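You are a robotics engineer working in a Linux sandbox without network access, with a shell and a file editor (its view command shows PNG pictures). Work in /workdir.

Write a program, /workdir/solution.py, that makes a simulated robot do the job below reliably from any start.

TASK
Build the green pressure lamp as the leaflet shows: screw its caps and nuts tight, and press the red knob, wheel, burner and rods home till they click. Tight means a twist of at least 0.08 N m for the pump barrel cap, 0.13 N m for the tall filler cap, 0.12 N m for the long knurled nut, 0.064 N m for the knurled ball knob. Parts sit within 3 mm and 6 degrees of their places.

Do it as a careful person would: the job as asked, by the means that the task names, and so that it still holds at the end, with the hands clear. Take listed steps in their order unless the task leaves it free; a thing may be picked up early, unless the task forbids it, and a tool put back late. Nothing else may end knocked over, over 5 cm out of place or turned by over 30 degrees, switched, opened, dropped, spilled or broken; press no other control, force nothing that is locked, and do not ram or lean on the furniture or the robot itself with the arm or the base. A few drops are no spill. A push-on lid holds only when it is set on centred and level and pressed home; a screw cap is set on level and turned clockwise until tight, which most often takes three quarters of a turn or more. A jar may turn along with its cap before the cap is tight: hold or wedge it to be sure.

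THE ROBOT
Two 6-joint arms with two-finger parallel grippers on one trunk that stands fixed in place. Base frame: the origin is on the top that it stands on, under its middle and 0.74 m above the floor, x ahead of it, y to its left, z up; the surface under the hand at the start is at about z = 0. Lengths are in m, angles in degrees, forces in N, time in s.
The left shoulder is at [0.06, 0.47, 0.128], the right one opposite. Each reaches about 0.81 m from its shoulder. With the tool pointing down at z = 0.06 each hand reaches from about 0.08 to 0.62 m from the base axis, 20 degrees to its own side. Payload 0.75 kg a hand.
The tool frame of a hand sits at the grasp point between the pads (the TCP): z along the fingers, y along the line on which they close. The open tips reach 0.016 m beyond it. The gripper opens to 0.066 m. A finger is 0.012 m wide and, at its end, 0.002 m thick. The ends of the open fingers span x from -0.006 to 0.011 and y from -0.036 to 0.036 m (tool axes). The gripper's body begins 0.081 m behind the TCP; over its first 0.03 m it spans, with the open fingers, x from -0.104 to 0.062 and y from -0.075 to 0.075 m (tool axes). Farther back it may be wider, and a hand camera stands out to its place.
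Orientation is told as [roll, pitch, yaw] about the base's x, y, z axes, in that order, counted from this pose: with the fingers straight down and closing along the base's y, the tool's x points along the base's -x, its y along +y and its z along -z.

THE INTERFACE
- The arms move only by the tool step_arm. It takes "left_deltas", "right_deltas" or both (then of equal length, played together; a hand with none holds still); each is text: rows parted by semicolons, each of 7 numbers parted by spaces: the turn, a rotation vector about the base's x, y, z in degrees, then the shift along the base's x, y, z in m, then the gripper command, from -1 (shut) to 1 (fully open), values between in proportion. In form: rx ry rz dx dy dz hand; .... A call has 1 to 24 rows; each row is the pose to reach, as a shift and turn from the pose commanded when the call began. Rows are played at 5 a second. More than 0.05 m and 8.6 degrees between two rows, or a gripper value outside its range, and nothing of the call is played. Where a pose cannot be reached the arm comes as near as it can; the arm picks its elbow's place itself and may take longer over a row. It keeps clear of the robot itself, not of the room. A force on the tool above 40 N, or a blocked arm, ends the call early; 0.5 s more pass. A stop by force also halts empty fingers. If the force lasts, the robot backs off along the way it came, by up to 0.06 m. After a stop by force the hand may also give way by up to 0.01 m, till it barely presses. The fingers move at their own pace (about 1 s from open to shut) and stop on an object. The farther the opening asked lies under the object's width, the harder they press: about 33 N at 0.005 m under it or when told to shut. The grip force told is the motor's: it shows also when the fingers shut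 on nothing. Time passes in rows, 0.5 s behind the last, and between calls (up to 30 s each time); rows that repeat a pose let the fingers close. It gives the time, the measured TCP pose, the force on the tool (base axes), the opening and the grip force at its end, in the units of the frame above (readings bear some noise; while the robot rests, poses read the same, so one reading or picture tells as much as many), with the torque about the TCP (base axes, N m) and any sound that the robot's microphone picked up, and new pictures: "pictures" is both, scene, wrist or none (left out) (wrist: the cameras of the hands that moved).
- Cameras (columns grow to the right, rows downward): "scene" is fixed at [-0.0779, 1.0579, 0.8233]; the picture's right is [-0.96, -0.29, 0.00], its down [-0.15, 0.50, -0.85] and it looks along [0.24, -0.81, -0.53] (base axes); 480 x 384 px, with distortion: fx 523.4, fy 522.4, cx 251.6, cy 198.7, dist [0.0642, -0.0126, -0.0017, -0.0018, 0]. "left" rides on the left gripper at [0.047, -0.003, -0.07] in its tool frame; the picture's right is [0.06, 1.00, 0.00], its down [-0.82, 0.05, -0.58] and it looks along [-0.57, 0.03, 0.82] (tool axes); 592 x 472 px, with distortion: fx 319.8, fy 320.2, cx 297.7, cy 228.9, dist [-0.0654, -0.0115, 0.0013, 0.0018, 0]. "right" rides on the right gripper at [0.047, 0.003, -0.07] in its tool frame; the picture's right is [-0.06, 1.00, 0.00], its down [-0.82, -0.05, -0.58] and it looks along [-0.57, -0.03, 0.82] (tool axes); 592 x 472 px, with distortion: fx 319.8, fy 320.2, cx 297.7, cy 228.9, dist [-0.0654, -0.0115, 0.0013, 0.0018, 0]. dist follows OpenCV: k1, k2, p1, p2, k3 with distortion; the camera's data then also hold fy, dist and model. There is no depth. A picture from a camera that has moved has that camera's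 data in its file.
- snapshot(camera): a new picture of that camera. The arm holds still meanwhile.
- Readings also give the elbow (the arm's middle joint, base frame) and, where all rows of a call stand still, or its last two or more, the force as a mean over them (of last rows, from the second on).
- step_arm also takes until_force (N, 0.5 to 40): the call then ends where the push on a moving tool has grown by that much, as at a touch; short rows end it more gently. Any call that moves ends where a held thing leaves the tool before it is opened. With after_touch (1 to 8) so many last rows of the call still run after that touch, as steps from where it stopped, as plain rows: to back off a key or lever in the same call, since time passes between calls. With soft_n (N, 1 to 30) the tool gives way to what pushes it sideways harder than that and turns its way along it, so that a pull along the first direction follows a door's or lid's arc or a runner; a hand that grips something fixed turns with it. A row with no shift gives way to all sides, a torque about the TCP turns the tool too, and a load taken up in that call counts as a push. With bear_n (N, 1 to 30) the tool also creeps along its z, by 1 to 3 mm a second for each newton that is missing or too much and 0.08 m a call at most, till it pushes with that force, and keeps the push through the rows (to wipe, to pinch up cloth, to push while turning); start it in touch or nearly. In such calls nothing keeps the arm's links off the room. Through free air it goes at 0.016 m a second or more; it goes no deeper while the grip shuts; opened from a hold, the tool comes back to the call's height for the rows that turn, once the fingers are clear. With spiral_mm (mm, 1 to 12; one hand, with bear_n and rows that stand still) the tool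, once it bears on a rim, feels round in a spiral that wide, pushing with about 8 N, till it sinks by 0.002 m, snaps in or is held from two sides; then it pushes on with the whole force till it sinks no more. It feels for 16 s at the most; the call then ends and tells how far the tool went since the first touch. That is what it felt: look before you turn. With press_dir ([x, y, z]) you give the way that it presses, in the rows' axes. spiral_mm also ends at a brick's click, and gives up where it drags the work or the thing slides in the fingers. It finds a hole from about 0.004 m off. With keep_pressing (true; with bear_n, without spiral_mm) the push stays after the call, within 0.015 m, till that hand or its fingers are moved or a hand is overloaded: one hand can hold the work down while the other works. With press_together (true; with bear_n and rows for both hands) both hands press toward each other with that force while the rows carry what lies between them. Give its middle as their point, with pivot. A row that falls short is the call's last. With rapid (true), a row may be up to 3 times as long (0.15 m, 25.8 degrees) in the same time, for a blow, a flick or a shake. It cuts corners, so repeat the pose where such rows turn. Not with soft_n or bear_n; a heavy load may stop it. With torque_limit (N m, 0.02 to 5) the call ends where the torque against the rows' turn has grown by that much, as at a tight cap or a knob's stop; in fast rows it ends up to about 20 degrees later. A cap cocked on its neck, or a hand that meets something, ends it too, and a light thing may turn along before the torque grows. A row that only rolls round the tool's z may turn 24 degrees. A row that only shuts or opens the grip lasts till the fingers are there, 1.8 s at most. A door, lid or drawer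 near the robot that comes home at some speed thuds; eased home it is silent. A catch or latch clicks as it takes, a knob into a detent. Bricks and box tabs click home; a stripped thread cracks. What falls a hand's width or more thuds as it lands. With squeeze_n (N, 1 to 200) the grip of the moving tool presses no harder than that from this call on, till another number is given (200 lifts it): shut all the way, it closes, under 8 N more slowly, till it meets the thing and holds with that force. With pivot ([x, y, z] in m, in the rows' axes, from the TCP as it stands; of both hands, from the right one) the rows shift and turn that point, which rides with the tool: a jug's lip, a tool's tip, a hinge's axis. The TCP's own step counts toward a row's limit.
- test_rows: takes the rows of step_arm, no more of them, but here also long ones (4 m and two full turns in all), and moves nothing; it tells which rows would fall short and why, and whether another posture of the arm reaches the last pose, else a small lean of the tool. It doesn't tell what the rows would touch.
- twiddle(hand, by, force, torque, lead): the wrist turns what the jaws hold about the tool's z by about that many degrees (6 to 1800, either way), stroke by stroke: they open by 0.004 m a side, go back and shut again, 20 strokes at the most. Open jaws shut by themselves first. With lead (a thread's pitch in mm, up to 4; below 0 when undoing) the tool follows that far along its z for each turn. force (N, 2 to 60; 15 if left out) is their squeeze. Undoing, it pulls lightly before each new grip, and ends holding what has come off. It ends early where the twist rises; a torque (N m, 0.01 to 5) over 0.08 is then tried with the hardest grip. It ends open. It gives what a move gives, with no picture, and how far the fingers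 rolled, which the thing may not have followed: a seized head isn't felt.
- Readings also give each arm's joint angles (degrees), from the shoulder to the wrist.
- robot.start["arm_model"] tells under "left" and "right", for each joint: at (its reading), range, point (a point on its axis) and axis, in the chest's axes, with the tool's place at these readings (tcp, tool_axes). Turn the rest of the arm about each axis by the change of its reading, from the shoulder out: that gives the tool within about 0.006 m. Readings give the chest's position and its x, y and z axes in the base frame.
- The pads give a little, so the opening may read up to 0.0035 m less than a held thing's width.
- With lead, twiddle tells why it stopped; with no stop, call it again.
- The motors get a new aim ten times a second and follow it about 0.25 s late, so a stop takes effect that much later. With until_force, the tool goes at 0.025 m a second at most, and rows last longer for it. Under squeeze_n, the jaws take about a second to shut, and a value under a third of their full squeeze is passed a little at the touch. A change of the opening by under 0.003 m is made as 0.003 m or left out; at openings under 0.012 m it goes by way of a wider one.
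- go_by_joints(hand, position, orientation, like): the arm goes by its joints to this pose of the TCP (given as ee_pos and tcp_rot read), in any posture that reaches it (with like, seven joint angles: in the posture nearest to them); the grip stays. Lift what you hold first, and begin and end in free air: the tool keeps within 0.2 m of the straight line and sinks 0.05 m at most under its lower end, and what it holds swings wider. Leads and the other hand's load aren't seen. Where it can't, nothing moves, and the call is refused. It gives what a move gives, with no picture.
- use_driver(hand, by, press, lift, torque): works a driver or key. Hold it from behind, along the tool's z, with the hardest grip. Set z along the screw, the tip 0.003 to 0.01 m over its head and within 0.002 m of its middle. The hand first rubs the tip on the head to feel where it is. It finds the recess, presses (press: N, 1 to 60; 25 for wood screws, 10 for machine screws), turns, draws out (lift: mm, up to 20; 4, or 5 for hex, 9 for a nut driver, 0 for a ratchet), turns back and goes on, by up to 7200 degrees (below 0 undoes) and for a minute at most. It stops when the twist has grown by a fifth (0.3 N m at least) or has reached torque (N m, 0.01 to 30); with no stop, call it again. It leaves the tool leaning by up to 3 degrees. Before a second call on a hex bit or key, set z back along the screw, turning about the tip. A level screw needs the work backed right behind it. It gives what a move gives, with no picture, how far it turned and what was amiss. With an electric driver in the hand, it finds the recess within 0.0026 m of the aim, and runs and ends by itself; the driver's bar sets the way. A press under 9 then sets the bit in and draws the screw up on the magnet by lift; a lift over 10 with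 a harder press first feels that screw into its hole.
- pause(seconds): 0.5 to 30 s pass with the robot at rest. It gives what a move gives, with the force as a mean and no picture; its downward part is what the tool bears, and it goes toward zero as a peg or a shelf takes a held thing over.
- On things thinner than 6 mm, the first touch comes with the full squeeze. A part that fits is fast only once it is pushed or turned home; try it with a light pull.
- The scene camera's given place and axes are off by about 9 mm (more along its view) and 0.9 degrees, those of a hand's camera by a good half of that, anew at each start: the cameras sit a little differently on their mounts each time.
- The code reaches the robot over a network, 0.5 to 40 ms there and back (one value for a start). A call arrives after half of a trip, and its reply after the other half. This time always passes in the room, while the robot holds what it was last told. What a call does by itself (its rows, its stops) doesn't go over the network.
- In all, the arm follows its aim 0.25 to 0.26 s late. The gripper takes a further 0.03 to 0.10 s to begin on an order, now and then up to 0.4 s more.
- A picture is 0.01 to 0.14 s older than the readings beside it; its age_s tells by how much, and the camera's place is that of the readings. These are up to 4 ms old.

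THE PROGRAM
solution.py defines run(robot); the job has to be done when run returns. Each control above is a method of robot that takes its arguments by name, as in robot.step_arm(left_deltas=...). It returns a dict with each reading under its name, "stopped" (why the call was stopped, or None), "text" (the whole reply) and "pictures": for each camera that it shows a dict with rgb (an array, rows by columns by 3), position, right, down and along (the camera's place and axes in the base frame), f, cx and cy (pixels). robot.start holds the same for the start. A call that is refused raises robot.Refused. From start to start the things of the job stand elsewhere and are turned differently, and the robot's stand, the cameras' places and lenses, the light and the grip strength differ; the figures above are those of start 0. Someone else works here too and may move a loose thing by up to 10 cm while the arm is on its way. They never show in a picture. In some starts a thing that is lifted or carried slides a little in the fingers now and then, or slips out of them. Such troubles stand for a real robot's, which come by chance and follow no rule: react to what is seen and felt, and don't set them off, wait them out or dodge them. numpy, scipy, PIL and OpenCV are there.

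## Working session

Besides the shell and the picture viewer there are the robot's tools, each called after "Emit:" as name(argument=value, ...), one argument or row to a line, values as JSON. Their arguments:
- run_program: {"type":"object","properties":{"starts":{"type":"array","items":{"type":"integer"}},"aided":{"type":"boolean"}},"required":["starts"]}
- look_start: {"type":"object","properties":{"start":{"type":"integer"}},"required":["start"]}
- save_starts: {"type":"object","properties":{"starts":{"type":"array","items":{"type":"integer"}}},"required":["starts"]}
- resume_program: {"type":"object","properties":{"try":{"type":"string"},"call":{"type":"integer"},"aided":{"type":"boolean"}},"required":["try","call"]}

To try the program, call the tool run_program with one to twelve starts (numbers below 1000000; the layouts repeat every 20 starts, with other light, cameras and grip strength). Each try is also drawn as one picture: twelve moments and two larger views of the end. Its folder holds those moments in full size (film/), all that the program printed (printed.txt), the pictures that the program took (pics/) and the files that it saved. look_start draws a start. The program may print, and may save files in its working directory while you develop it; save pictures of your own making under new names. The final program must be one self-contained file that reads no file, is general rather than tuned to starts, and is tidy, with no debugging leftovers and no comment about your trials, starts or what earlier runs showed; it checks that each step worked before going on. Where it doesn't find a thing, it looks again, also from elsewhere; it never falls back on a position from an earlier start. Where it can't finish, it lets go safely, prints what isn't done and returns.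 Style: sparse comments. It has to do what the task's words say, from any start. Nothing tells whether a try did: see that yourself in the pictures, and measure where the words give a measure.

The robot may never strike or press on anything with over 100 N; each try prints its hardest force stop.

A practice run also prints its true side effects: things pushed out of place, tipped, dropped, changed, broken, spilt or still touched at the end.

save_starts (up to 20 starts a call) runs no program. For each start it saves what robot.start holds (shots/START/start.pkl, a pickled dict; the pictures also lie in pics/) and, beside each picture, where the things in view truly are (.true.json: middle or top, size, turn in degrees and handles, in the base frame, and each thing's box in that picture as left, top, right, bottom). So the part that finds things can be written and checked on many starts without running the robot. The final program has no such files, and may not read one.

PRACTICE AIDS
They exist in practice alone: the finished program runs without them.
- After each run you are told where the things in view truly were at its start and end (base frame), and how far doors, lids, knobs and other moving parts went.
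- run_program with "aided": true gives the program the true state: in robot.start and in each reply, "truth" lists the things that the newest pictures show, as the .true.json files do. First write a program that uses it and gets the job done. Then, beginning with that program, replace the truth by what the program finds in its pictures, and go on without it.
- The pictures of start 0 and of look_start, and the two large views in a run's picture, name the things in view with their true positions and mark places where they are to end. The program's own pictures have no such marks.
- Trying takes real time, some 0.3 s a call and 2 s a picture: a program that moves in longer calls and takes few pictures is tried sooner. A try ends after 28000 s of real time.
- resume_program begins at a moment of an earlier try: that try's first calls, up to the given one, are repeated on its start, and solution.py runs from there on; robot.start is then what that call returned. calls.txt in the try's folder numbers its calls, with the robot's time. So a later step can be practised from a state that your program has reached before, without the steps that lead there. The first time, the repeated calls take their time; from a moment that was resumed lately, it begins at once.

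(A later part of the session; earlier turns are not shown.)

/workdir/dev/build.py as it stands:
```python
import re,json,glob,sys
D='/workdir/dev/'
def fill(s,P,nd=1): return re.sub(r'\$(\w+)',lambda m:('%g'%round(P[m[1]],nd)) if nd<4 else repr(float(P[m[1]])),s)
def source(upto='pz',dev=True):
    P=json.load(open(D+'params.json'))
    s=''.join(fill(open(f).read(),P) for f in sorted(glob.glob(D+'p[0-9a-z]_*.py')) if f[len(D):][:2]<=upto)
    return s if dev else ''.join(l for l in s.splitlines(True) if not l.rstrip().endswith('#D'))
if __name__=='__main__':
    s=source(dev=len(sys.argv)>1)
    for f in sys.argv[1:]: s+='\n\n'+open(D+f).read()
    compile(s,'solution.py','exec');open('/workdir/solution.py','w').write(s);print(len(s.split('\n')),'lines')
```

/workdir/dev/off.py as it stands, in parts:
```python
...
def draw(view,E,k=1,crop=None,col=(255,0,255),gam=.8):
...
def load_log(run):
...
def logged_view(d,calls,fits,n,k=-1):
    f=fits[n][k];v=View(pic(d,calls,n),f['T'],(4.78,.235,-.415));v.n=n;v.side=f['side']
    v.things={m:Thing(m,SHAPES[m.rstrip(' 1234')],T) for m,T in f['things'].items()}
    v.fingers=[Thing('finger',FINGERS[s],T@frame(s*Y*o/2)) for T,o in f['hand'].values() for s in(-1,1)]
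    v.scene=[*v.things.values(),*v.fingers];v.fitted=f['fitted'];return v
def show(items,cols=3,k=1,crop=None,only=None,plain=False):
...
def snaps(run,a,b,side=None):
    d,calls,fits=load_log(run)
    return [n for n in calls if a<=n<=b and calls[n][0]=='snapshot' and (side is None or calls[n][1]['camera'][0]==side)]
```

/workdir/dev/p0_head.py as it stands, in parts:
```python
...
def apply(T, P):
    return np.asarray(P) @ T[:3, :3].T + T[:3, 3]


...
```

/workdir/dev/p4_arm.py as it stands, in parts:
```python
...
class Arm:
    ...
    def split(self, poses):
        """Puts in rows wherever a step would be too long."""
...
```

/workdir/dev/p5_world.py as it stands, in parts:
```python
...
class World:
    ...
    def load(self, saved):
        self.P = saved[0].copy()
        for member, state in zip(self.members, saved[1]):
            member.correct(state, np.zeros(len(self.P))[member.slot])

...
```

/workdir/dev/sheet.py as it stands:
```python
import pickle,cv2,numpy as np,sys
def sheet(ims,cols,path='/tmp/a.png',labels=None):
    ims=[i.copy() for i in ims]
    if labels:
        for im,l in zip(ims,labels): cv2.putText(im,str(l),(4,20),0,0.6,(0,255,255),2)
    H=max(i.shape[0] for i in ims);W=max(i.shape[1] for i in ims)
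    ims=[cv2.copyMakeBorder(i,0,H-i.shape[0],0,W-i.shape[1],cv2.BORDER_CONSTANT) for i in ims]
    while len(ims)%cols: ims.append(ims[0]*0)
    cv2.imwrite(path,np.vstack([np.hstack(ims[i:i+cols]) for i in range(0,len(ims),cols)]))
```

View /tmp/a.png

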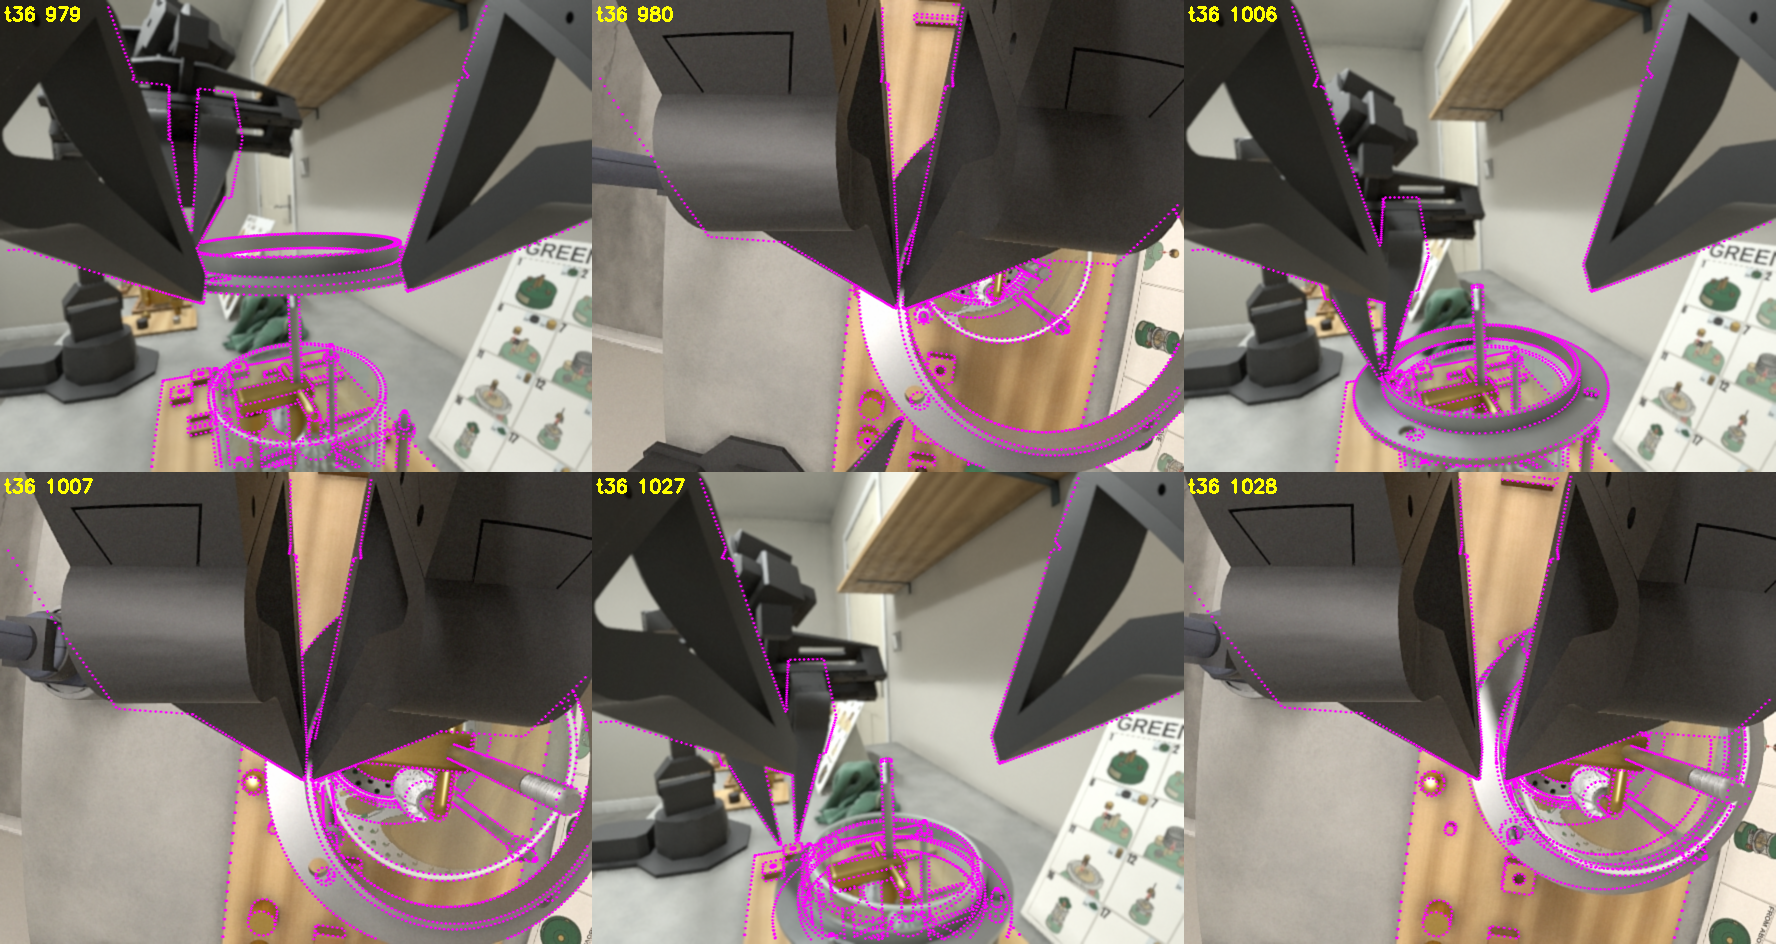

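```bash
cd /workdir/dev; /tmp/seg 37 baffle | grep -v "creep" | grep -v " fit " | head -40 | cut -c1-220; echo; /tmp/seg 39 nut | grep -v "creep"| grep -v " fit " | grep -v "stops so far" | head -60 | cut -c1-260
```

```text
148/159   plan baffle left to tank (0.0 0.0 113.0|0.0 0.0 0.0) cost 3.9 = 1.3 + 2.6 lean -20 turn 150>150 [-69.  30.  65.  16.  70. 139.] total 3.9
148/159   watch 57 best 1.02 own 0.02 far 0.16
162/180    at grasp (0.2 -0.1 2.2|0.2 0.6 0.4)
163/181    gripped opening 25.1 [-0.6  2.8  5.5]
166/182    observe baffle True (-53.9 258.1 61.6|-0.3 -0.0 -0.2) local (-1.3 0.1 17.1|-166.2 45.3 -30.3)
167/185    >> step_arm stopped in row 5 (left hand): the held thing left the tool; the commanded pose is now the measured one stopped in row 5 (left hand): the held thing left the tool; the commanded pose is now the meas
167/185 TROUBLE the left arm was stopped on its way
177/201   find baffle 0.19 (-45.8 242.5 22.0|0.1 0.0 -34.1) baffle 0.17 (-45.9 242.5 22.0|0.0 0.4 -52.6) baffle 0.16 (-45.8 242.5 23.5|-178.8 9.5 1.2)
181/210   inspect baffle [0.69] [0.73] (-45.7 243.0 22.0|-0.2 0.8 -32.1)
181/210   plan baffle left to tank (0.0 0.0 113.0|0.0 0.0 0.0) cost 3.5 = 1.0 + 2.6 lean 20 turn 315>315 [-67.  29.  66.  11.  67. -23.] total 3.5
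181/210   watch 52 best 1.22 own 0.12 far 0.20
192/223    at grasp (0.6 -0.1 1.8|-0.0 -0.1 -0.0)
193/224    gripped opening 25.3 [0.1 0.  4.6]
194/226    >> step_arm stopped in row 6 (left hand): the held thing left the tool; the commanded pose is now the measured one stopped in row 6 (left hand): the held thing left the tool; the commanded pose is now the meas
194/226 TROUBLE the left arm was stopped
204/239   find baffle 0.26 (-43.1 241.1 21.6|15.3 0.8 -4.0) baffle 0.18 (-43.1 240.9 22.8|-164.5 3.6 1.3) baffle -0.16 (-44.1 249.4 25.0|-177.9 -23.3 -1.8)
208/249   inspect baffle [0.71] [0.74] (-43.0 241.1 21.9|15.7 1.2 -4.9)
208/249   plan baffle left to tank (0.0 0.0 113.0|0.0 0.0 0.0) cost 3.4 = 0.7 + 2.7 lean -30 turn 60>60 [ -54.   33.   63.  -26.   74. -108.] total 3.4
208/249   watch 55 best 1.26 own 0.22 far 0.16
223/270    at grasp (-1.1 0.1 2.2|-0.0 -0.1 -0.1)
224/271    gripped opening 24.7 [ 1.4 -0.4  4.5]
227/273    observe baffle True (-41.0 238.0 58.9|15.2 1.0 -3.0) local (-1.9 0.1 17.4|-75.6 133.1 -20.1)
230/277    observe baffle True (0.6 0.3 156.5|0.4 0.0 0.0) local (-2.0 0.1 17.4|-75.4 132.9 -20.3)
235/279    observe baffle True (0.2 0.5 146.8|-0.1 0.2 -0.1) local (-2.0 0.1 17.4|-75.4 133.0 -20.3)
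240/282    observe baffle True (-0.2 -1.1 141.6|0.7 0.7 -0.8) local (-2.0 0.1 17.5|-75.4 133.1 -20.3)
244/285    gate 0 (0.1 0.4 138.7|1.3 0.4 -1.0) off [-0.26  0.68  0.67]
246/287    down (-0.1 -0.4 124.9|1.0 0.4 -0.3) short -0.2 [ 4.9 -6.  11.7]
251/290    observe baffle True (0.1 -0.3 125.0|0.1 0.2 1.4) local (-0.4 -0.2 112.9|0.1 0.1 1.5)
251/290 RESULT baffle True 131s (-0.4 -0.2 112.9|0.1 0.1 1.5) []
251/290 CHECKPOINT baffle

226/247   inspect nut [0.5  0.53] [0.41 0.96] (-171.8 -278.6 11.6|57.6 79.6 -54.3)
226/247   plan nut right to tank (-27.0 0.0 120.0|0.0 0.0 0.0) cost 4.1 = 1.8 + 2.2 lean -60 turn 0>300 [41. 19. 97. 68. 69. 70.] total 4.1
226/247   watch 63 best 2.22 own 0.18 far 0.19
228/254 TROUBLE the right arm was stopped on its way
236/262   inspect nut [0.67 0.61] [1.21 0.14] (-173.3 -281.1 9.9|83.8 -61.6 80.4)
236/262   plan nut right to tank (-27.0 0.0 120.0|0.0 0.0 0.0) cost 4.2 = 1.9 + 2.3 lean 60 turn 180>105 [  44.   12.  108.   75.   53. -107.] total 4.2
236/262   watch 57 best 2.30 own 0.40 far 0.15
239/274 TROUBLE the right arm was stopped on its way
247/287   inspect nut [0.53 0.39] [ 1.2  -0.04] (-171.9 -279.4 10.7|83.7 -58.5 84.0)
247/287   plan nut right to tank (-27.0 0.0 120.0|0.0 0.0 0.0) cost 3.8 = 1.5 + 2.3 lean 60 turn 180>105 [  44.   12.  108.   75.   53. -107.] total 3.8
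247/287   watch 60 best 2.22 own 0.46 far 0.15
250/303 TROUBLE the right arm was stopped on its way
257/316   inspect nut [0.57 0.59] [0.66 0.67] (-160.9 -306.7 12.8|-55.8 -85.4 -48.4)
257/316   plan nut right to tank (-27.0 0.0 120.0|0.0 0.0 0.0) cost 5.7 = 1.6 + 4.1 lean 80 turn 180>90 [  45.   12.  125.  121.   54. -144.] total 5.7
257/316   watch 52 best 2.10 own 0.45 far 0.15
270/333    at grasp (0.0 0.4 2.0|-0.7 -0.6 -0.1)
271/334    gripped opening 20.0 [0.8 4.6 7.8]
274/336    observe nut True (-161.3 -307.3 42.6|-51.6 -75.2 -55.7) local (19.3 -0.4 14.0|-143.1 -0.4 107.7)
277/341    observe nut True (-25.7 -2.0 226.3|-0.0 -0.3 -90.3) local (19.4 -0.3 12.7|-143.3 -0.4 107.5)
282/344    observe nut True (-27.3 0.8 218.6|-0.5 0.4 -90.2) local (19.3 -0.3 12.9|-143.3 -0.4 107.6)
287/347    observe nut True (-26.4 0.7 214.8|-0.0 -0.4 -90.3) local (19.3 -0.3 12.9|-143.3 -0.4 107.6)
291/350    gate 0 (-25.8 1.1 210.6|-0.4 -0.2 -90.7) off [0.42 0.69 0.21]
293/351    down (-26.5 0.3 207.4|-0.4 -0.2 -90.7) short 0.1 [0.1 0.  2.6]
301/356    observe nut True (-25.8 0.1 192.2|-0.4 -0.5 -91.0) local (19.3 -0.3 13.0|-143.2 -0.4 107.7)
307/359    observe nut True (-26.0 0.4 187.9|-0.3 -0.1 -91.3) local (19.2 -0.3 13.2|-143.3 -0.4 107.6)
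311/363    gate 1 (-26.6 -0.3 184.0|-0.5 0.1 -91.6) off [-0.15 -0.52 -0.33]
312/363    down (-26.2 0.1 181.9|-0.6 0.1 -91.7) short 0.6 [-0.7 -1.9 -0.1]
322/372    observe nut True (-25.8 1.1 149.3|0.0 0.0 -91.3) local (19.2 -0.3 13.6|-143.5 -0.4 107.5)
328/375    observe nut True (-26.9 0.1 146.2|-0.0 0.6 -91.2) local (19.3 -0.3 13.7|-143.6 -0.4 107.4)
330/378    gate 2 (-26.9 0.2 142.3|-0.0 0.1 -91.1) off [0.04 0.28 1.11]
331/379    down (-26.9 0.7 141.9|0.2 0.5 -91.1) short 9.7 [ 0.1  2.  11.3]
335/381    observe nut True (-25.8 -0.4 143.9|-0.9 -0.1 -91.5) local (19.7 -0.3 13.3|-143.0 -0.4 108.2)
339/385    gate 2 (-27.5 -1.1 143.2|-1.5 -0.7 -90.8) off [-0.13 -0.49  2.1 ]
341/388    down (-26.3 0.7 141.0|0.2 0.6 -90.2) short 8.8 [ 3.9  5.4 14.4]
345/389    observe nut True (-25.9 -1.0 144.1|-1.0 0.6 -90.4) local (19.9 -0.1 12.9|-142.9 -0.7 109.0)
349/393    gate 2 (-28.3 -1.5 144.1|-1.1 -1.2 -89.5) off [-0.74 -0.51  2.94]
351/396    down (-27.1 0.4 140.8|0.1 0.9 -89.1) short 8.7 [ 0.4  4.1 13.2]
355/398    observe nut True (-26.6 -0.8 142.4|-1.0 0.4 -89.6) local (20.2 0.1 12.4|-142.1 -0.7 110.1)
356/400    gate 2 (-27.1 -0.4 143.3|-0.7 -0.4 -88.9) off [0.47 0.88 2.14]
358/402    down (-26.7 0.6 140.7|-0.1 0.3 -87.5) short 8.5 [-7.  -7.9 11.5]
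362/404    observe nut True (-25.8 2.7 143.0|0.4 1.5 -87.4) local (18.9 0.0 13.9|-143.7 -0.7 108.1)
366/408    gate 2 (-28.4 -1.6 144.6|-1.5 -1.2 -87.0) off [-0.88 -0.27  3.47]
368/411    down (-28.0 -0.6 141.5|-0.1 0.5 -86.7) short 9.3 [ 3.   4.3 14.9]
372/413    observe nut True (-26.8 -1.1 143.2|0.1 0.7 -87.0) local (19.0 -0.2 13.9|-143.9 -0.6 107.3)
376/417    gate 2 (-27.5 -2.6 144.3|-0.8 -0.7 -86.9) off [ 0.94 -0.3   3.11]
378/420    down (-27.7 -1.5 141.2|-0.5 0.1 -85.9) short 9.1 [-5.8 -2.5 12.2]
382/421    observe nut True (-26.4 -1.7 143.1|-1.2 -0.7 -86.3) local (19.2 -0.3 13.6|-143.2 -0.5 107.9)
382/421 TROUBLE the nut does not go on
384/426   plan nut right to board (-105.0 -280.0 22.3|0.0 90.0 0.0) cost 0.6 = 0.0 + 0.6 lean -170 turn 0>180 [ 34.  -1. 134.  12.  61.  27.] total 5.0
384/426   watch 32 best 3.95 own 0.14 far 0.49
389/442    observe nut True (-103.9 -280.0 44.9|-126.9 0.4 -127.6) local (19.2 -0.3 13.9|-143.4 -0.4 107.6)
394/445    observe nut True (-106.2 -279.6 36.9|-127.5 0.2 -126.7) local (19.3 -0.4 14.0|-143.3 -0.4 107.6)
399/447    observe nut True (-106.1 -279.6 31.8|127.6 -0.5 126.7) local (19.3 -0.4 13.9|-143.3 -0.4 107.6)
402/450    gate 0 (-104.7 -280.0 30.3|-127.1 0.4 -126.9) off [0.27 0.02 1.99]
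405/452    down (-105.5 -279.5 20.5|-127.2 1.2 -126.8) short -1.8 [-1.  -1.  11.6]
410/456    observe nut True (-105.6 -278.8 21.0|127.2 -2.4 126.9) local (-105.6 -278.8 21.0|127.2 -2.4 126.9)
411/457 RESULT nut False 222s (-105.6 -278.8 21.0|127.2 -2.4 126.9) []
411/457 CHECKPOINT nut
```

```bash
cd /workdir/dev; /tmp/seg 39 nut | grep -E ">>|TROUBLE" | grep -v "None stops so far: ., the hardest at 40 N$" | head | cut -c1-600; cat > /tmp/v.py <<'E'
from off import *
d,calls,fits=load_log('013_start39')
for n in (226,227,228,229,237,238,239,240,248,249,250):
    a,k,r=calls[n]
    if a=='snapshot': print(n,a); continue
    print(n,a,[ (kk,len(v.split(';'))) for kk,v in k.items() if 'deltas' in kk], r['stopped'], r['right_ee_pos'], r['right_tcp_rot'], r['right_force'], r['right_joint angles'], r['left_ee_pos'],r['left_elbow'],r['right_elbow'])
print(snaps('013_start39',226,258))
E
OMP_NUM_THREADS=1 PYTHONPATH=$PYTHONPATH:. python /tmp/v.py
```

```text
228/254 TROUBLE the right arm was stopped on its way
231/257    >> step_arm stopped in row 4 (right hand): the arm was blocked (hand on the robot's body); the commanded pose is now the measured one stops so far: 1|stopped in row 4 (right hand): the arm was blocked (hand on the robot's body); the commanded pose is now the measured one
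232/261    >> step_arm None stops so far: 1
234/262    >> step_arm None stops so far: 1
235/262    >> step_arm None stops so far: 1
237/270    >> step_arm None stops so far: 1
238/271    >> step_arm None stops so far: 1
239/274    >> step_arm None stops so far: 1
239/274 TROUBLE the right arm was stopped on its way
240/275    >> step_arm None stops so far: 1
226 snapshot
227 step_arm [('left_deltas', 15)] None [0.1793, -0.3494, 0.0713] [28.8, -26.1, 83.1] [1.8, 1.6, -0.9] [9.0, -13.2, 0.0, 146.4, 31.5, 73.9, -97.3] [0.3048, 0.0355, 0.2661] [0.139, 0.3789, 0.409] [0.05, -0.472, 0.434]
228 step_arm [('right_deltas', 7)] None [0.1571, -0.3334, 0.0634] [9.1, -33.5, 100.8] [5.5, 0.9, -0.6] [13.6, -25.2, 0.0, 156.2, 37.9, 63.7, -111.7] [0.3045, 0.036, 0.266] [0.139, 0.3789, 0.409] [-0.0119, -0.487, 0.425]
229 step_arm [('left_deltas', 1)] None [0.1569, -0.3332, 0.0636] [8.9, -33.5, 100.9] [6.1, 0.7, -0.6] [13.7, -25.3, 0.0, 156.3, 38.0, 63.7, -111.7] [0.3047, 0.0358, 0.2661] [0.139, 0.3789, 0.409] [-0.012, -0.4881, 0.425]
237 step_arm [('left_deltas', 24)] None [0.1612, -0.3356, 0.0703] [4.1, -34.8, 108.3] [0.4, -0.4, 0.9] [11.6, -26.2, 0.0, 155.4, 37.6, 65.7, -118.5] [0.2694, 0.0022, 0.2754] [0.0979, 0.4101, 0.425] [-0.017, -0.4861, 0.4241]
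238 step_arm [('left_deltas', 3)] None [0.1611, -0.3356, 0.0703] [4.1, -34.8, 108.3] [0.6, -0.8, 1.1] [11.6, -26.2, 0.0, 155.4, 37.6, 65.7, -118.5] [0.281, 0.0274, 0.2252] [0.0949, 0.4189, 0.4281] [-0.017, -0.4861, 0.4241]
239 step_arm [('right_deltas', 24)] None [0.1556, -0.3346, 0.0641] [33.9, -3.6, 26.6] [4.8, 1.1, -0.8] [12.9, -28.8, 0.0, 158.1, 38.6, 62.5, -36.7] [0.2812, 0.0282, 0.2248] [0.0949, 0.4189, 0.4281] [-0.0301, -0.4912, 0.4199]
240 step_arm [('left_deltas', 1)] None [0.1556, -0.3347, 0.064] [33.9, -3.6, 26.5] [4.5, 1.0, 1.1] [12.9, -28.8, 0.0, 158.1, 38.6, 62.5, -36.7] [0.2808, 0.0273, 0.2252] [0.0949, 0.4189, 0.4281] [-0.0301, -0.4912, 0.4199]
248 step_arm [('left_deltas', 24)] None [0.1805, -0.3491, 0.0713] [29.1, -26.2, 82.4] [0.1, -0.6, -0.1] [8.8, -12.9, 0.0, 146.3, 31.8, 73.9, -97.1] [0.1999, -0.1012, 0.2514] [0.1298, 0.324, 0.388] [0.051, -0.4711, 0.4341]
249 step_arm [('left_deltas', 24)] None [0.1807, -0.349, 0.0713] [29.1, -26.2, 82.4] [-0.6, 0.5, -0.3] [8.8, -13.0, 0.0, 146.3, 31.8, 73.9, -97.1] [0.2938, 0.0345, 0.215] [0.1248, 0.4051, 0.42] [0.051, -0.4711, 0.4341]
250 step_arm [('right_deltas', 24)] None [0.1658, -0.3393, 0.0646] [32.3, 10.7, 18.3] [6.1, -0.3, -0.7] [13.0, -20.8, 0.0, 152.4, 34.3, 66.6, -21.3] [0.2942, 0.0335, 0.2151] [0.1261, 0.404, 0.419] [0.0101, -0.4808, 0.4302]
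[226, 233, 236, 244, 247, 255, 257]
```

```bash
cd /workdir/dev; cat > /tmp/v.py <<'E'
from off import *
d,calls,fits=load_log('013_start39')
for n in (228,230,231,239,250):
    a,k,r=calls[n]
    print(n,[l for l in r['text'].split('\n') if 'reach' in l or 'stop' in l], r['right_ee_pos'],r['right_joint angles'])
print(calls[0][2]['arm_model']['right']['range'], calls[0][2]['arm_model']['right']['point'][:2])
show([('013_start39',[226,233,236,247])],2,1)
E
OMP_NUM_THREADS=1 PYTHONPATH=$PYTHONPATH:. python /tmp/v.py; ls ../runs/013_start39/film | head -3
```

```text
228 ["right hand out of reach, approached as far as the arm can: row 5 (row 5: the arm would meet the robot's body; short by 0.003 m and 2.0 degrees)"] [0.1571, -0.3334, 0.0634] [13.6, -25.2, 0.0, 156.2, 37.9, 63.7, -111.7]
230 [] [0.1588, -0.3321, 0.0658] [13.7, -26.3, 0.0, 156.3, 38.3, 63.4, -111.9]
231 ['stops so far: 1', "stopped in row 4 (right hand): the arm was blocked (hand on the robot's body); the commanded pose is now the measured one"] [0.1628, -0.3355, 0.0719] [11.5, -26.2, 0.0, 155.0, 37.5, 66.0, -118.5]
239 ["right hand out of reach, approached as far as the arm can: row 15 (row 15: the arm would meet the robot's body; short by 0.001 m and 9.0 degrees)", 'stops so far: 1'] [0.1556, -0.3346, 0.0641] [12.9, -28.8, 0.0, 158.1, 38.6, 62.5, -36.7]
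250 ["right hand out of reach, approached as far as the arm can: row 13 (row 13: the arm would meet the robot's body; short by 0.001 m and 5.0 degrees)", 'stops so far: 1'] [0.1658, -0.3393, 0.0646] [13.0, -20.8, 0.0, 152.4, 34.3, 66.6, -21.3]
[[-175.0, 175.0], [-104.0, 70.0], [0.0, 0.0], [2.0, 178.0], [-175.0, 175.0], [-105.0, 126.0], [-175.0, 175.0]] [[0.06, -0.47, -0.048], [0.06, -0.47, 0.0]]
00_0s.png
01_99s.png
02_154s.png
```

View /tmp/a.png

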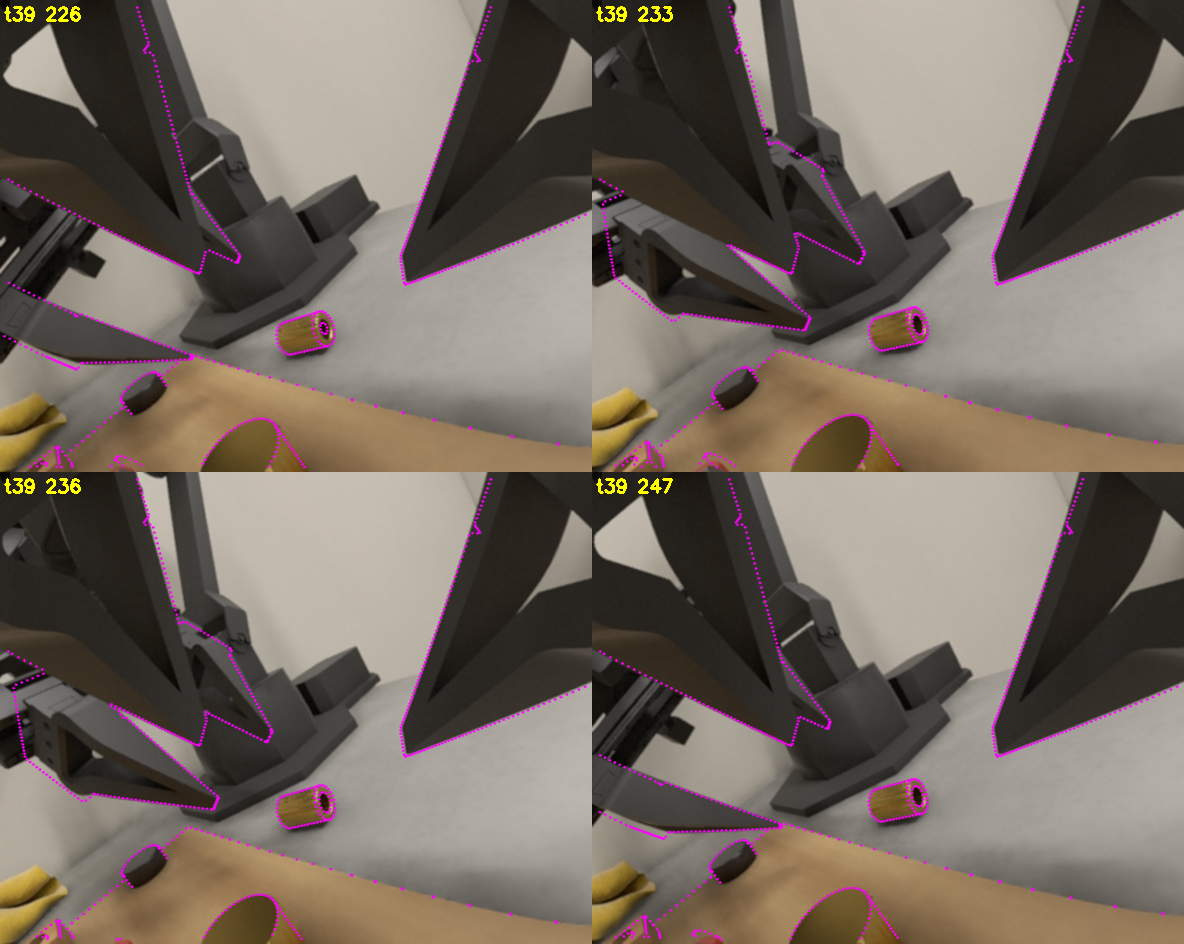

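```bash
cd /workdir/dev; f() { /tmp/seg $1 "$2" | grep -v "creep"| grep -v "stops so far: .*N$" | grep -v "None stops so far: .$"; }; f 47 collar | head -40 | cut -c1-250; echo; f 35 globe | grep -v " fit " | head -30 | cut -c1-200; echo; f 35 hood | grep -v " fit " | head -12 | cut -c1-200
```

```text
28/36   plan collar right to tank (0.0 0.0 64.0|0.0 0.0 0.0) cost 2.2 = 1.4 + 0.8 lean 20 turn 90>60 [ 51.  11.  98.   5.  52. -13.] total 2.2
28/36   watch 51 best 1.41 own 0.18 far 0.26
31/67   fit r31 22 0.41 [637] cam 0.4 collar 0.6
31/67   fit r31 ['collar'] 0.10 [402] cam 0.0 
31/67   fit r31 ['collar'] 0.13 [393] cam 0.0 collar 5.4
31/67   fit r31 ['collar'] 0.12 [389] cam 0.0 collar 7.2
31/67 TROUBLE the collar is not where it was
35/71   fit l35 21 0.54 [454] cam 0.3 globe 0.6
37/75   fit l37 21 0.60 [678] cam 0.3 
39/76   fit l39 21 0.62 [675] cam 0.1 
39/76   find collar 0.14 (-63.2 161.4 59.1|179.7 0.0 -0.2) collar 0.10 (-63.3 160.8 12.6|-0.4 0.1 0.0) collar 0.09 (-135.6 95.7 51.4|-0.2 82.8 0.2)
41/102   fit l41 21 0.54 [1036] cam 0.6 hood 0.7 globe 1.5
43/104   fit r43 21 0.68 [809] cam 0.1 
43/104   inspect collar [0.7] [0.66] (-63.2 160.8 58.2|-179.9 0.0 0.4)
43/104 TROUBLE no grasp serves for the collar
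47/109   fit l47 21 0.53 [956] cam 0.4 burner 0.6
49/112   fit r49 21 0.66 [418] cam 0.3 
49/112   inspect collar [0.71] [0.67] (-63.1 160.9 58.0|-180.0 0.0 0.5)
49/112 TROUBLE no grasp serves for the collar
53/117   fit l53 21 0.53 [976] cam 0.5 
55/118   fit r55 21 0.65 [406] cam 0.1 
55/118   inspect collar [0.71] [0.67] (-63.1 160.9 58.1|180.0 -0.0 -0.5)
55/118 TROUBLE no grasp serves for the collar
57/122 RESULT collar False 86s (-63.1 160.9 58.1|180.0 -0.0 -0.5) []
57/122 CHECKPOINT collar

825/853   plan globe right to tank (0.0 0.0 112.6|0.0 0.0 0.0) cost 4.0 = 1.4 + 2.6 lean 40 turn 75>30 [ 66.   3.  97. -30.  51.  52.] total 4.0
825/853   watch 62 best 1.01 own 0.19 far 0.17
838/869    at grasp (2.3 -0.4 3.0|-0.5 -0.5 0.0)
839/870    gripped opening 3.8 [-4.1 -0.3 -0.5]
842/872    observe globe True (114.7 -173.6 49.2|0.1 4.7 5.6) local (57.8 54.2 69.7|87.0 -112.1 -27.2)
842/872 TROUBLE no grasp serves for the globe
856/891   inspect globe [0.57] [0.61] (120.2 -176.4 12.0|-0.1 -0.2 5.5)
856/891   plan globe right to tank (0.0 0.0 112.6|0.0 0.0 0.0) cost 3.8 = 1.3 + 2.5 lean 40 turn 90>30 [ 66.   3.  97. -30.  51.  52.] total 3.8
856/891   watch 62 best 1.01 own 0.13 far 0.17
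868/907    at grasp (1.9 -0.1 0.8|0.0 -0.1 0.0)
869/908    gripped opening 3.6 [ 0.7 -0.7  4.7]
872/910    observe globe True (120.6 -180.5 44.2|-1.5 0.3 5.5) local (62.5 47.4 74.2|102.6 -102.7 -39.4)
875/916    observe globe True (-3.5 0.7 297.9|-1.1 0.5 -62.2) local (62.6 47.4 72.6|102.3 -102.2 -39.6)
880/919    observe globe True (0.7 2.2 291.4|0.3 -0.2 -62.4) local (62.4 47.5 73.0|102.4 -102.3 -39.4)
885/922    observe globe True (0.6 2.5 286.1|1.1 -1.1 -62.3) local (63.3 47.4 74.4|103.3 -104.0 -37.5)
889/926    gate 0 (-0.7 1.9 283.1|-0.1 -0.1 -62.2) off [ 0.39 -0.34  0.53]
892/928    down (-0.9 1.5 279.9|-0.8 0.1 -62.2) short 0.3 [-0.8 -1.4 -0.9]
903/937    observe globe True (-4.1 2.2 235.5|-0.3 0.2 -61.8) local (63.1 47.0 74.4|103.4 -104.1 -37.9)
909/941    observe globe True (-1.8 2.4 230.6|-0.1 -0.3 -62.6) local (63.4 47.0 74.2|103.3 -103.9 -38.0)
913/944    gate 1 (-0.6 1.9 228.9|0.3 -0.4 -62.9) off [1.02 0.12 1.82]
918/948    down (-1.5 3.0 223.0|0.5 -0.0 -63.1) short -1.1 [3.  8.4 3.3]
935/965    observe globe True (-0.7 1.3 138.9|0.2 -0.3 -63.6) local (63.8 46.7 74.1|103.2 -103.9 -38.4)
941/969    observe globe True (-2.1 2.1 134.6|0.5 -0.4 -63.4) local (63.6 46.7 74.3|103.3 -104.0 -38.4)
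945/974    gate 2 (-1.7 0.1 129.6|0.3 -0.2 -63.5) off [ 0.11 -1.61 -1.  ]
951/978    down (-0.7 2.3 127.1|2.0 1.2 -63.2) short 2.5 [ 2.9  7.1 10. ]
956/982    observe globe True (-1.6 0.5 125.1|-0.3 -0.2 -63.3) local (0.2 -0.9 113.0|-0.2 -0.3 -60.9)
956/982 RESULT globe True 129s (0.2 -0.9 113.0|-0.2 -0.3 -60.9) []
956/982 CHECKPOINT globe

1026/1048   plan hood right to tank (0.0 0.0 205.5|0.0 0.0 0.0) cost 2.5 = 0.6 + 1.8 lean 30 turn 285>75 [ 58.   9.  75.   8.  66. -15.] total 2.5
1026/1048   watch 50 best 1.10 own 0.14 far 0.18
1040/1070    at grasp (1.1 0.1 2.3|-0.0 -0.3 0.0)
1041/1072    gripped opening 53.8 [1.  0.5 3.7]
1041/1072 TROUBLE the hood is not between the fingers
1050/1083   inspect hood [0.57] [0.61] (110.6 -365.9 11.7|-0.1 0.1 0.2)
1050/1083   plan hood right to tank (0.0 0.0 205.5|0.0 0.0 0.0) cost 2.5 = 1.0 + 1.5 lean 40 turn 300>75 [ 57.   3.  87.  13.  51. -19.] total 2.5
1050/1083   watch 71 best 1.03 own 0.05 far 0.18
1064/1100    at grasp (1.4 0.1 1.5|-0.2 -0.2 -0.0)
1065/1101    gripped opening 57.1 [ 0.8 -0.8  2.5]
1068/1103    observe hood True (109.8 -365.3 44.9|-0.7 0.7 -0.1) local (29.4 0.2 40.9|-71.2 -124.1 25.9)
1072/1112    observe hood True (-2.0 2.7 297.5|0.4 1.2 132.8) local (29.4 0.3 40.8|-71.1 -124.0 26.1)
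```

```bash
cd /workdir/dev; python -c "
import json;p=json.load(open('params.json'));print({k:v for k,v in p.items() if k[:2] in('hd','ro','ba','nu','ge','rg','gl','f_','pc','fc','st','ct','pn','fn')})"; for s in 34 35 36 37 39; do /tmp/seg $s hood | grep -E "at grasp|gripped|plan hood" | cut -c1-140; done; f() { /tmp/seg $1 "$2" | grep -v "creep"| grep -v "stops so far: .*N$" | grep -v "None stops so far: .$"; }; f 33 "pump cap" | grep -v " fit " | grep -B8 -A6 TROUBLE | cut -c1-250; f 32 nut | grep -B12 -A6 TROUBLE | cut -c1-200;
```

```text
{'ba_R': 12.61, 'ba_h': 22.27, 'ba_r': 8.04, 'ct_R': 8.79, 'ct_r': 5.94, 'ct_z': 123.12, 'f_t': 0.65, 'f_xb': -1.6, 'f_xb2': -21.43, 'f_xf': 8.68, 'f_xf2': 20.17, 'f_y0': -0.05, 'f_yb': 5.54, 'f_yo': 24.15, 'fc_R': 14.49, 'fc_h': 21.15, 'fn_R': 11.17, 'fn_r': 8.11, 'fn_z': 79.73, 'ge_R': 5.25, 'ge_h': 81.92, 'ge_r': 2.85, 'ge_t': 1.22, 'ge_z0': 11.59, 'ge_z1': 12.86, 'ge_z2': 76.84, 'gl_R': 49.2, 'gl_h': 99, 'gl_r': 46.51, 'hd_R': 65.42, 'hd_h': 52.7, 'hd_r': 3.89, 'hd_r1': 26, 'hd_r2': 28.96, 'hd_r3': 8.44, 'hd_z0': 8.0, 'hd_z1': 8.6, 'hd_z2': 24.6, 'hd_z3': 47.6, 'hd_z4': 48.3, 'nu_R': 10.3, 'nu_b': 6.0, 'nu_h': 30.0, 'nu_r': 3.3, 'pc_R': 13.5, 'pc_h': 14.12, 'pc_r': 3.5, 'pn_R': 9.93, 'pn_r': 7.4, 'pn_z': 75.98, 'rg_R': 66.94, 'rg_Ri': 50.79, 'rg_Ro': 52.88, 'rg_h': 9.79, 'rg_r': 3.3, 'rg_t': 2.71, 'ro_R': 5.26, 'ro_h': 93.79, 'ro_r': 2.96, 'ro_r2': 2.33, 'ro_t': 0.85, 'ro_z0': 81.8, 'ro_z1': 84.8, 'ro_z2': 90.86, 'st_R': 5.77, 'st_r': 3.09, 'st_z': 126.01, 'f_z': 15.29, 'f_sx': 24.5, 'f_sy': 28.0, 'f_sz': -41.0, 'ba_b': 7.39, 'ba_R0': 10.79, 'ba_R2': 12.02, 'hd_f': 44}
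1169/1160   plan hood right to tank (0.0 0.0 205.5|0.0 0.0 0.0) cost 2.0 = 0.6 + 1.3 lean 30 turn 90>60 [ 51.   5.  81.   4.  64. -10.] tota
1182/1180    at grasp (0.6 -0.1 0.7|-0.2 -0.1 -0.0)
1183/1182    gripped opening 54.3 [ 2.8 -2.4  5.7]
1026/1048   plan hood right to tank (0.0 0.0 205.5|0.0 0.0 0.0) cost 2.5 = 0.6 + 1.8 lean 30 turn 285>75 [ 58.   9.  75.   8.  66. -15.] tot
1040/1070    at grasp (1.1 0.1 2.3|-0.0 -0.3 0.0)
1041/1072    gripped opening 53.8 [1.  0.5 3.7]
1050/1083   plan hood right to tank (0.0 0.0 205.5|0.0 0.0 0.0) cost 2.5 = 1.0 + 1.5 lean 40 turn 300>75 [ 57.   3.  87.  13.  51. -19.] tot
1064/1100    at grasp (1.4 0.1 1.5|-0.2 -0.2 -0.0)
1065/1101    gripped opening 57.1 [ 0.8 -0.8  2.5]
1235/1876   plan hood right to tank (0.0 0.0 205.5|0.0 0.0 0.0) cost 2.5 = 1.0 + 1.5 lean 40 turn 90>75 [ 56.   4.  86.  14.  53. -21.] tota
1250/1893    at grasp (2.3 0.3 2.2|0.2 -0.5 0.2)
1251/1894    gripped opening 57.0 [ 0.1 -1.2  4.7]
1359/1988   plan hood right to board (-230.0 -110.0 0.0|0.0 0.0 0.0) cost 2.1 = 0.0 + 2.1 lean -170 turn 0>75 [  58.   15.  128.   56.   66.
1387/2016   plan hood right to tank (0.0 0.0 205.5|0.0 0.0 0.0) cost 2.9 = 1.4 + 1.5 lean 40 turn 90>75 [ 56.   4.  86.  13.  53. -20.] tota
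1400/2028    at grasp (1.4 0.3 1.5|-0.0 -0.3 0.1)
1401/2030    gripped opening 57.2 [ 1.8 -1.   5.4]
1556/1522   plan hood right to tank (0.0 0.0 205.5|0.0 0.0 0.0) cost 2.5 = 1.0 + 1.5 lean 40 turn 90>75 [ 57.   3.  86.  12.  51. -18.] tota
1570/1540    at grasp (0.4 1.1 3.5|-0.0 -0.3 -0.1)
1571/1541    gripped opening 57.2 [ 1.1 -3.4  7.4]
1781/2413   plan hood right to tank (0.0 0.0 205.5|0.0 0.0 0.0) cost 2.5 = 1.0 + 1.5 lean 40 turn 90>75 [ 54.   4.  86.  18.  54. -28.] tota
1794/2430    at grasp (2.0 -0.2 1.7|0.2 -0.5 0.0)
1795/2431    gripped opening 54.1 [0.5 0.1 2.3]
71/90   plan pump cap right to tank (0.0 -58.0 72.7|0.0 0.0 0.0) cost 1.4 = 0.5 + 0.9 lean -10 turn 345>285 [ 50.  24.  81.   4.  69. 123.] total 1.4
71/90   watch 52 best 2.65 own 0.25 far 0.19
85/105    at grasp (-0.5 -0.4 2.5|-0.3 0.3 0.2)
86/106    gripped opening 26.9 [0.7 0.3 6.2]
87/108    >> step_arm stopped in row 7 (right hand): the held thing left the tool; the commanded pose is now the measured one stopped in row 7 (right hand): the held thing left the tool; the commanded pose is now the measured one
87/108 TROUBLE the right arm was stopped
97/121   find pump cap 0.23 (-81.7 -284.4 12.2|0.5 1.7 -0.0) pump cap 0.20 (-81.3 -284.6 26.4|-179.1 -0.0 2.4) pump cap -0.08 (-83.3 -291.5 22.1|-64.4 80.9 56.5)
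101/130   inspect pump cap [0.68 0.65] [0.72 0.61] (-81.3 -284.6 12.1|-0.4 -0.0 0.0)
101/130   plan pump cap right to tank (0.0 -58.0 72.7|0.0 0.0 0.0) cost 1.3 = 0.5 + 0.9 lean -10 turn 345>285 [ 50.  24.  81.   4.  69. 123.] total 1.3
101/130   watch 52 best 2.65 own 0.26 far 0.19
114/147    at grasp (-0.9 -0.1 3.3|-0.3 0.3 0.1)
115/148    gripped opening 27.2 [0.8 0.4 2.2]
232/254   fit r232 22 0.40 [209] cam 0.2 
234/256   fit l234 22 0.52 [1212] cam 0.3 
234/256   inspect nut [0.19 0.19] [-0.11  0.49] (-143.1 -89.4 21.4|14.3 88.4 -14.3)
234/256 TROUBLE the nut is not where it was
238/263   fit r238 21 0.56 [1289] cam 0.3 
240/268   fit r240 21 0.57 [799] cam 0.5 
242/271   fit r242 21 0.57 [1366] cam 0.6 
242/271   find nut 0.21 (-114.4 -98.9 21.8|17.0 89.5 -16.8) nut 0.17 (-86.5 -109.9 21.2|-114.5 21.6 116.5) nut -0.07 (-29.7 0.6 138.7|16.7 88.5 -16.8)
244/278   fit r244 21 0.46 [458] cam 0.1 
246/281   fit l246 21 0.52 [1322] cam 0.5 
```

```bash
cd /workdir/dev; f() { /tmp/seg $1 "$2" | grep -v "creep"| grep -v "stops so far: .*N$" | grep -v "None stops so far: .$"; }; f 37 nut | grep -v " fit " | head -60 | cut -c1-170; echo;  f 37 ball | grep -B8 -A6 "not where" | cut -c1-200
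```

```text
297/339   inspect nut [0.56 0.61] [0.92 0.26] (-142.2 -271.2 11.3|-102.4 42.9 98.5)
297/339   plan nut right to board (-69.4 -169.4 22.3|100.8 41.8 -100.8) cost 2.5 = 0.9 + 1.6 lean -90 turn 0>195 [ 68.   7. 123. -19.  55.  35.] total 8.6
297/339   watch 17 best 4.00 own 0.29 far 0.34
311/362    at grasp (0.3 0.2 1.8|-0.4 0.2 0.0)
312/363    gripped opening 19.8 [1.6 0.6 9.6]
315/364    observe nut True (-142.2 -272.1 41.5|-35.6 -85.4 -35.3) local (-16.7 -0.1 9.1|0.2 92.1 0.5)
318/370    observe nut True (-68.4 -165.7 43.3|23.9 -90.2 45.6) local (-16.7 -0.2 9.1|0.1 92.2 0.5)
323/372    observe nut True (-69.5 -169.8 37.2|24.9 -90.2 46.5) local (-16.7 -0.2 9.0|0.1 92.1 0.6)
328/375    observe nut True (-69.4 -170.0 33.0|23.9 -89.7 46.0) local (-16.7 -0.2 9.0|0.1 92.1 0.5)
329/376    gate 0 (-69.3 -169.5 29.8|23.9 -89.4 46.3) off [ 0.09 -0.14  1.5 ]
333/379    down (-69.0 -168.1 21.1|23.6 -88.5 46.6) short -1.2 [-3.2 -7.8 10.5]
338/383    observe nut True (-69.8 -168.4 21.5|24.9 -91.1 46.0) local (-69.8 -168.4 21.5|24.9 -91.1 46.0)
338/383   plan nut right to tank (-27.0 0.0 120.0|0.0 0.0 0.0) cost 5.6 = 2.6 + 3.0 lean 70 turn 165>120 [  41.   21.  101.   76.   69. -115.] total 5.6
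338/383   watch 59 best 1.99 own 0.10 far 0.15
352/403    at grasp (-1.4 0.6 1.4|0.9 -0.1 0.1)
353/404    gripped opening 19.9 [0.8 0.4 5.9]
356/406    observe nut True (-70.2 -168.1 54.8|25.7 -93.5 45.0) local (22.5 0.1 15.0|137.6 -18.8 -99.7)
359/412    observe nut True (-25.6 -0.1 221.4|0.0 2.0 -45.0) local (22.2 0.1 15.5|139.5 -19.0 -97.1)
364/414    observe nut True (-26.5 0.6 219.8|-0.7 -0.9 -44.5) local (22.2 0.1 15.5|139.7 -19.0 -96.8)
369/417    observe nut True (-25.1 1.6 214.0|0.6 0.8 -45.1) local (22.1 0.0 15.6|139.8 -19.1 -96.5)
373/420    gate 0 (-25.0 1.0 209.7|0.6 0.8 -45.3) off [ 1.4   0.47 -0.34]
374/421    down (-25.8 0.4 207.7|0.4 0.3 -45.0) short 0.6 [ 0.1 -1.1  0.2]
381/425    observe nut True (-26.4 0.3 193.2|-0.6 -0.0 -44.8) local (22.1 0.0 15.6|139.8 -19.1 -96.5)
388/429    observe nut True (-26.9 0.6 186.7|0.2 0.5 -44.7) local (22.2 0.0 15.3|139.8 -19.1 -96.6)
392/432    gate 1 (-27.1 -0.1 185.0|0.3 0.9 -45.0) off [-0.44 -0.78  0.86]
393/433    down (-26.1 0.5 181.0|0.3 1.2 -44.8) short -0.1 [-2.8 -1.9  0.5]
400/438    observe nut True (-26.8 0.1 149.8|-0.7 -0.1 -44.8) local (22.3 0.0 15.4|139.6 -19.0 -96.9)
406/442    observe nut True (-26.8 -0.6 144.6|-0.2 -0.1 -45.4) local (22.4 -0.0 15.4|139.4 -19.0 -97.2)
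410/445    gate 2 (-26.9 0.1 142.9|0.2 0.8 -45.3) off [-0.23  0.13  1.74]
412/448    down (-25.9 1.2 140.6|1.1 1.2 -45.0) short 8.4 [-5.8 -4.8 12.6]
416/450    observe nut True (-26.0 -0.2 143.6|-0.2 0.8 -45.1) local (22.4 0.1 15.0|139.0 -18.9 -97.7)
420/453    gate 2 (-25.7 1.2 143.1|-0.4 -0.4 -44.9) off [0.79 1.29 2.01]
423/457    down (-27.1 1.8 140.0|1.5 0.6 -47.0) short 7.9 [-1.3  0.  19.2]
427/458    observe nut True (-26.0 0.8 142.0|0.5 -0.0 -46.9) local (21.9 0.2 13.9|138.3 -18.8 -98.5)
429/460    gate 2 (-26.7 -0.6 142.0|-0.5 -0.2 -46.8) off [-0.17 -0.58  0.85]
432/465    down (-26.3 1.1 140.7|0.0 0.6 -45.8) short 8.6 [-6.3 -5.8 13.8]
436/466    observe nut True (-26.8 -0.4 141.7|-1.4 0.1 -45.9) local (22.0 0.2 13.7|137.7 -18.7 -99.4)
440/470    gate 2 (-26.0 0.5 144.1|-0.5 -0.7 -45.3) off [0.43 0.44 3.02]
442/473    down (-25.6 1.8 140.9|-0.1 0.4 -44.7) short 8.7 [-6.  -7.8 13.4]
446/474    observe nut True (-24.7 1.2 142.7|-1.4 0.2 -44.6) local (21.8 0.3 13.2|137.3 -18.6 -99.7)
450/478    gate 2 (-27.6 0.2 141.2|-0.3 0.4 -44.7) off [-1.27 -0.1   0.12]
453/481    down (-27.3 1.3 140.5|1.3 0.3 -46.4) short 8.4 [ 0.1  0.8 16.9]
457/482    observe nut True (-26.5 -0.7 142.1|-0.5 -0.5 -46.0) local (22.0 0.3 12.9|135.9 -18.4 -101.1)
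461/486    gate 2 (-25.0 -0.6 144.0|-0.6 -0.8 -46.2) off [ 1.4  -0.64  2.86]
463/489    down (-25.4 1.2 141.0|0.3 1.1 -45.1) short 8.9 [-6.2 -8.9 11.7]
467/490    observe nut True (-25.9 -0.1 141.2|-1.5 0.8 -45.0) local (22.1 0.4 12.6|135.1 -18.1 -101.8)
467/490 TROUBLE the nut does not go on
487/524   inspect nut [0.52 0.56] [0.04 1.16] (-24.9 1.0 170.0|164.4 -67.9 -1.7)
487/524   plan nut left to board (-59.4 170.6 22.3|100.8 41.8 -100.8) cost 3.1 = 1.8 + 1.2 lean -130 turn 240>180 [-42.  19. 115. -45.  60. -56.] total 8.5
487/524   watch 2 best 4.17 own 0.28 far 0.34
500/544    at grasp (1.0 -0.1 1.1|0.3 -0.3 0.1)
501/545    gripped opening 19.4 [ 0.5 -1.1  1.8]
504/547    observe nut True (-23.4 0.8 228.7|162.7 -67.2 -1.5) local (-11.4 0.1 -1.8|50.4 28.7 111.4)
508/555    observe nut False (-58.4 170.6 44.3|-73.5 -95.5 119.2) local (-11.4 0.0 -1.7|50.4 28.8 111.3)
508/555    swings [0.26 0.34 0.36 0.28 0.3  0.24 0.2  0.21 0.17 0.17 0.19 0.18 0.17]
512/557    observe nut False (-59.5 170.4 37.7|-73.1 -95.5 119.6) local (-11.4 0.0 -1.7|50.4 28.8 111.3)
517/560    observe nut False (-60.3 168.6 36.5|-73.6 -94.3 120.1) local (-11.5 0.0 -1.7|50.4 28.8 111.3)
521/564    gate 0 (-57.7 171.1 29.2|-74.2 -95.6 119.8) off [1.7  0.48 0.89]
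523/566    down (-58.0 170.4 26.0|-74.4 -95.4 119.8) short 3.7 [-3.4 -3.9 29.3]
527/567    observe nut False (-56.1 169.5 32.5|-74.1 -95.1 119.8) local (-11.5 0.0 -1.7|50.4 28.8 111.4)

1630/1597   fit r1630 19 0.10 [83] cam 0.0 
1630/1597   fit r1630 19 0.10 [83] cam 0.0 
1630/1597   fit r1630 19 0.10 [83] cam 0.0 
1630/1597   fit r1630 19 0.10 [83] cam 0.0 
1630/1597   fit r1630 19 0.10 [83] cam 0.0 
1630/1597   fit r1630 ['ball'] 0.00 [108] cam 0.0 
1630/1597   fit r1630 ['ball'] 0.00 [108] cam 0.0 
1630/1597   fit r1630 ['ball'] 0.00 [107] cam 0.0 ball 2.9
1630/1597 TROUBLE the ball is not where it was
1634/1604   fit r1634 18 0.34 [1190] cam 0.0 
1634/1604   fit r1634 18 0.35 [1190] cam 0.0 
1634/1604   fit r1634 18 0.34 [1190] cam 0.0 
1634/1604   fit r1634 18 0.33 [1190] cam 0.0 
1634/1604   fit r1634 18 0.33 [1190] cam 0.0 
1634/1604   fit r1634 18 0.33 [1190] cam 0.0 
```

```bash
cd /workdir/dev; cat > /tmp/v.py <<'E'
from off import *
a=snaps('013_start37',288,297);b=snaps('013_start39',251,257);c=snaps('013_start37',480,487);print(a,b,c)
ims=[];lab=[]
for run,ns,p in (('013_start37',a[-2:],(-130,-280,11)),('013_start39',b[-2:],(-165,-295,11)),('013_start37',c[-2:],(-25,1,160))):
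    d,calls,fits=load_log(run)
    for n in ns:
        v=logged_view(d,calls,fits,n)
        ims.append(draw(v,None,4,(apply(v.things['nut'].T,Z*.015),250)));lab.append(n)
sheet(ims,3,labels=lab)
E
OMP_NUM_THREADS=1 PYTHONPATH=$PYTHONPATH:. python /tmp/v.py
```

```text
[291, 292, 294, 297] [255, 257] [485, 487]
```

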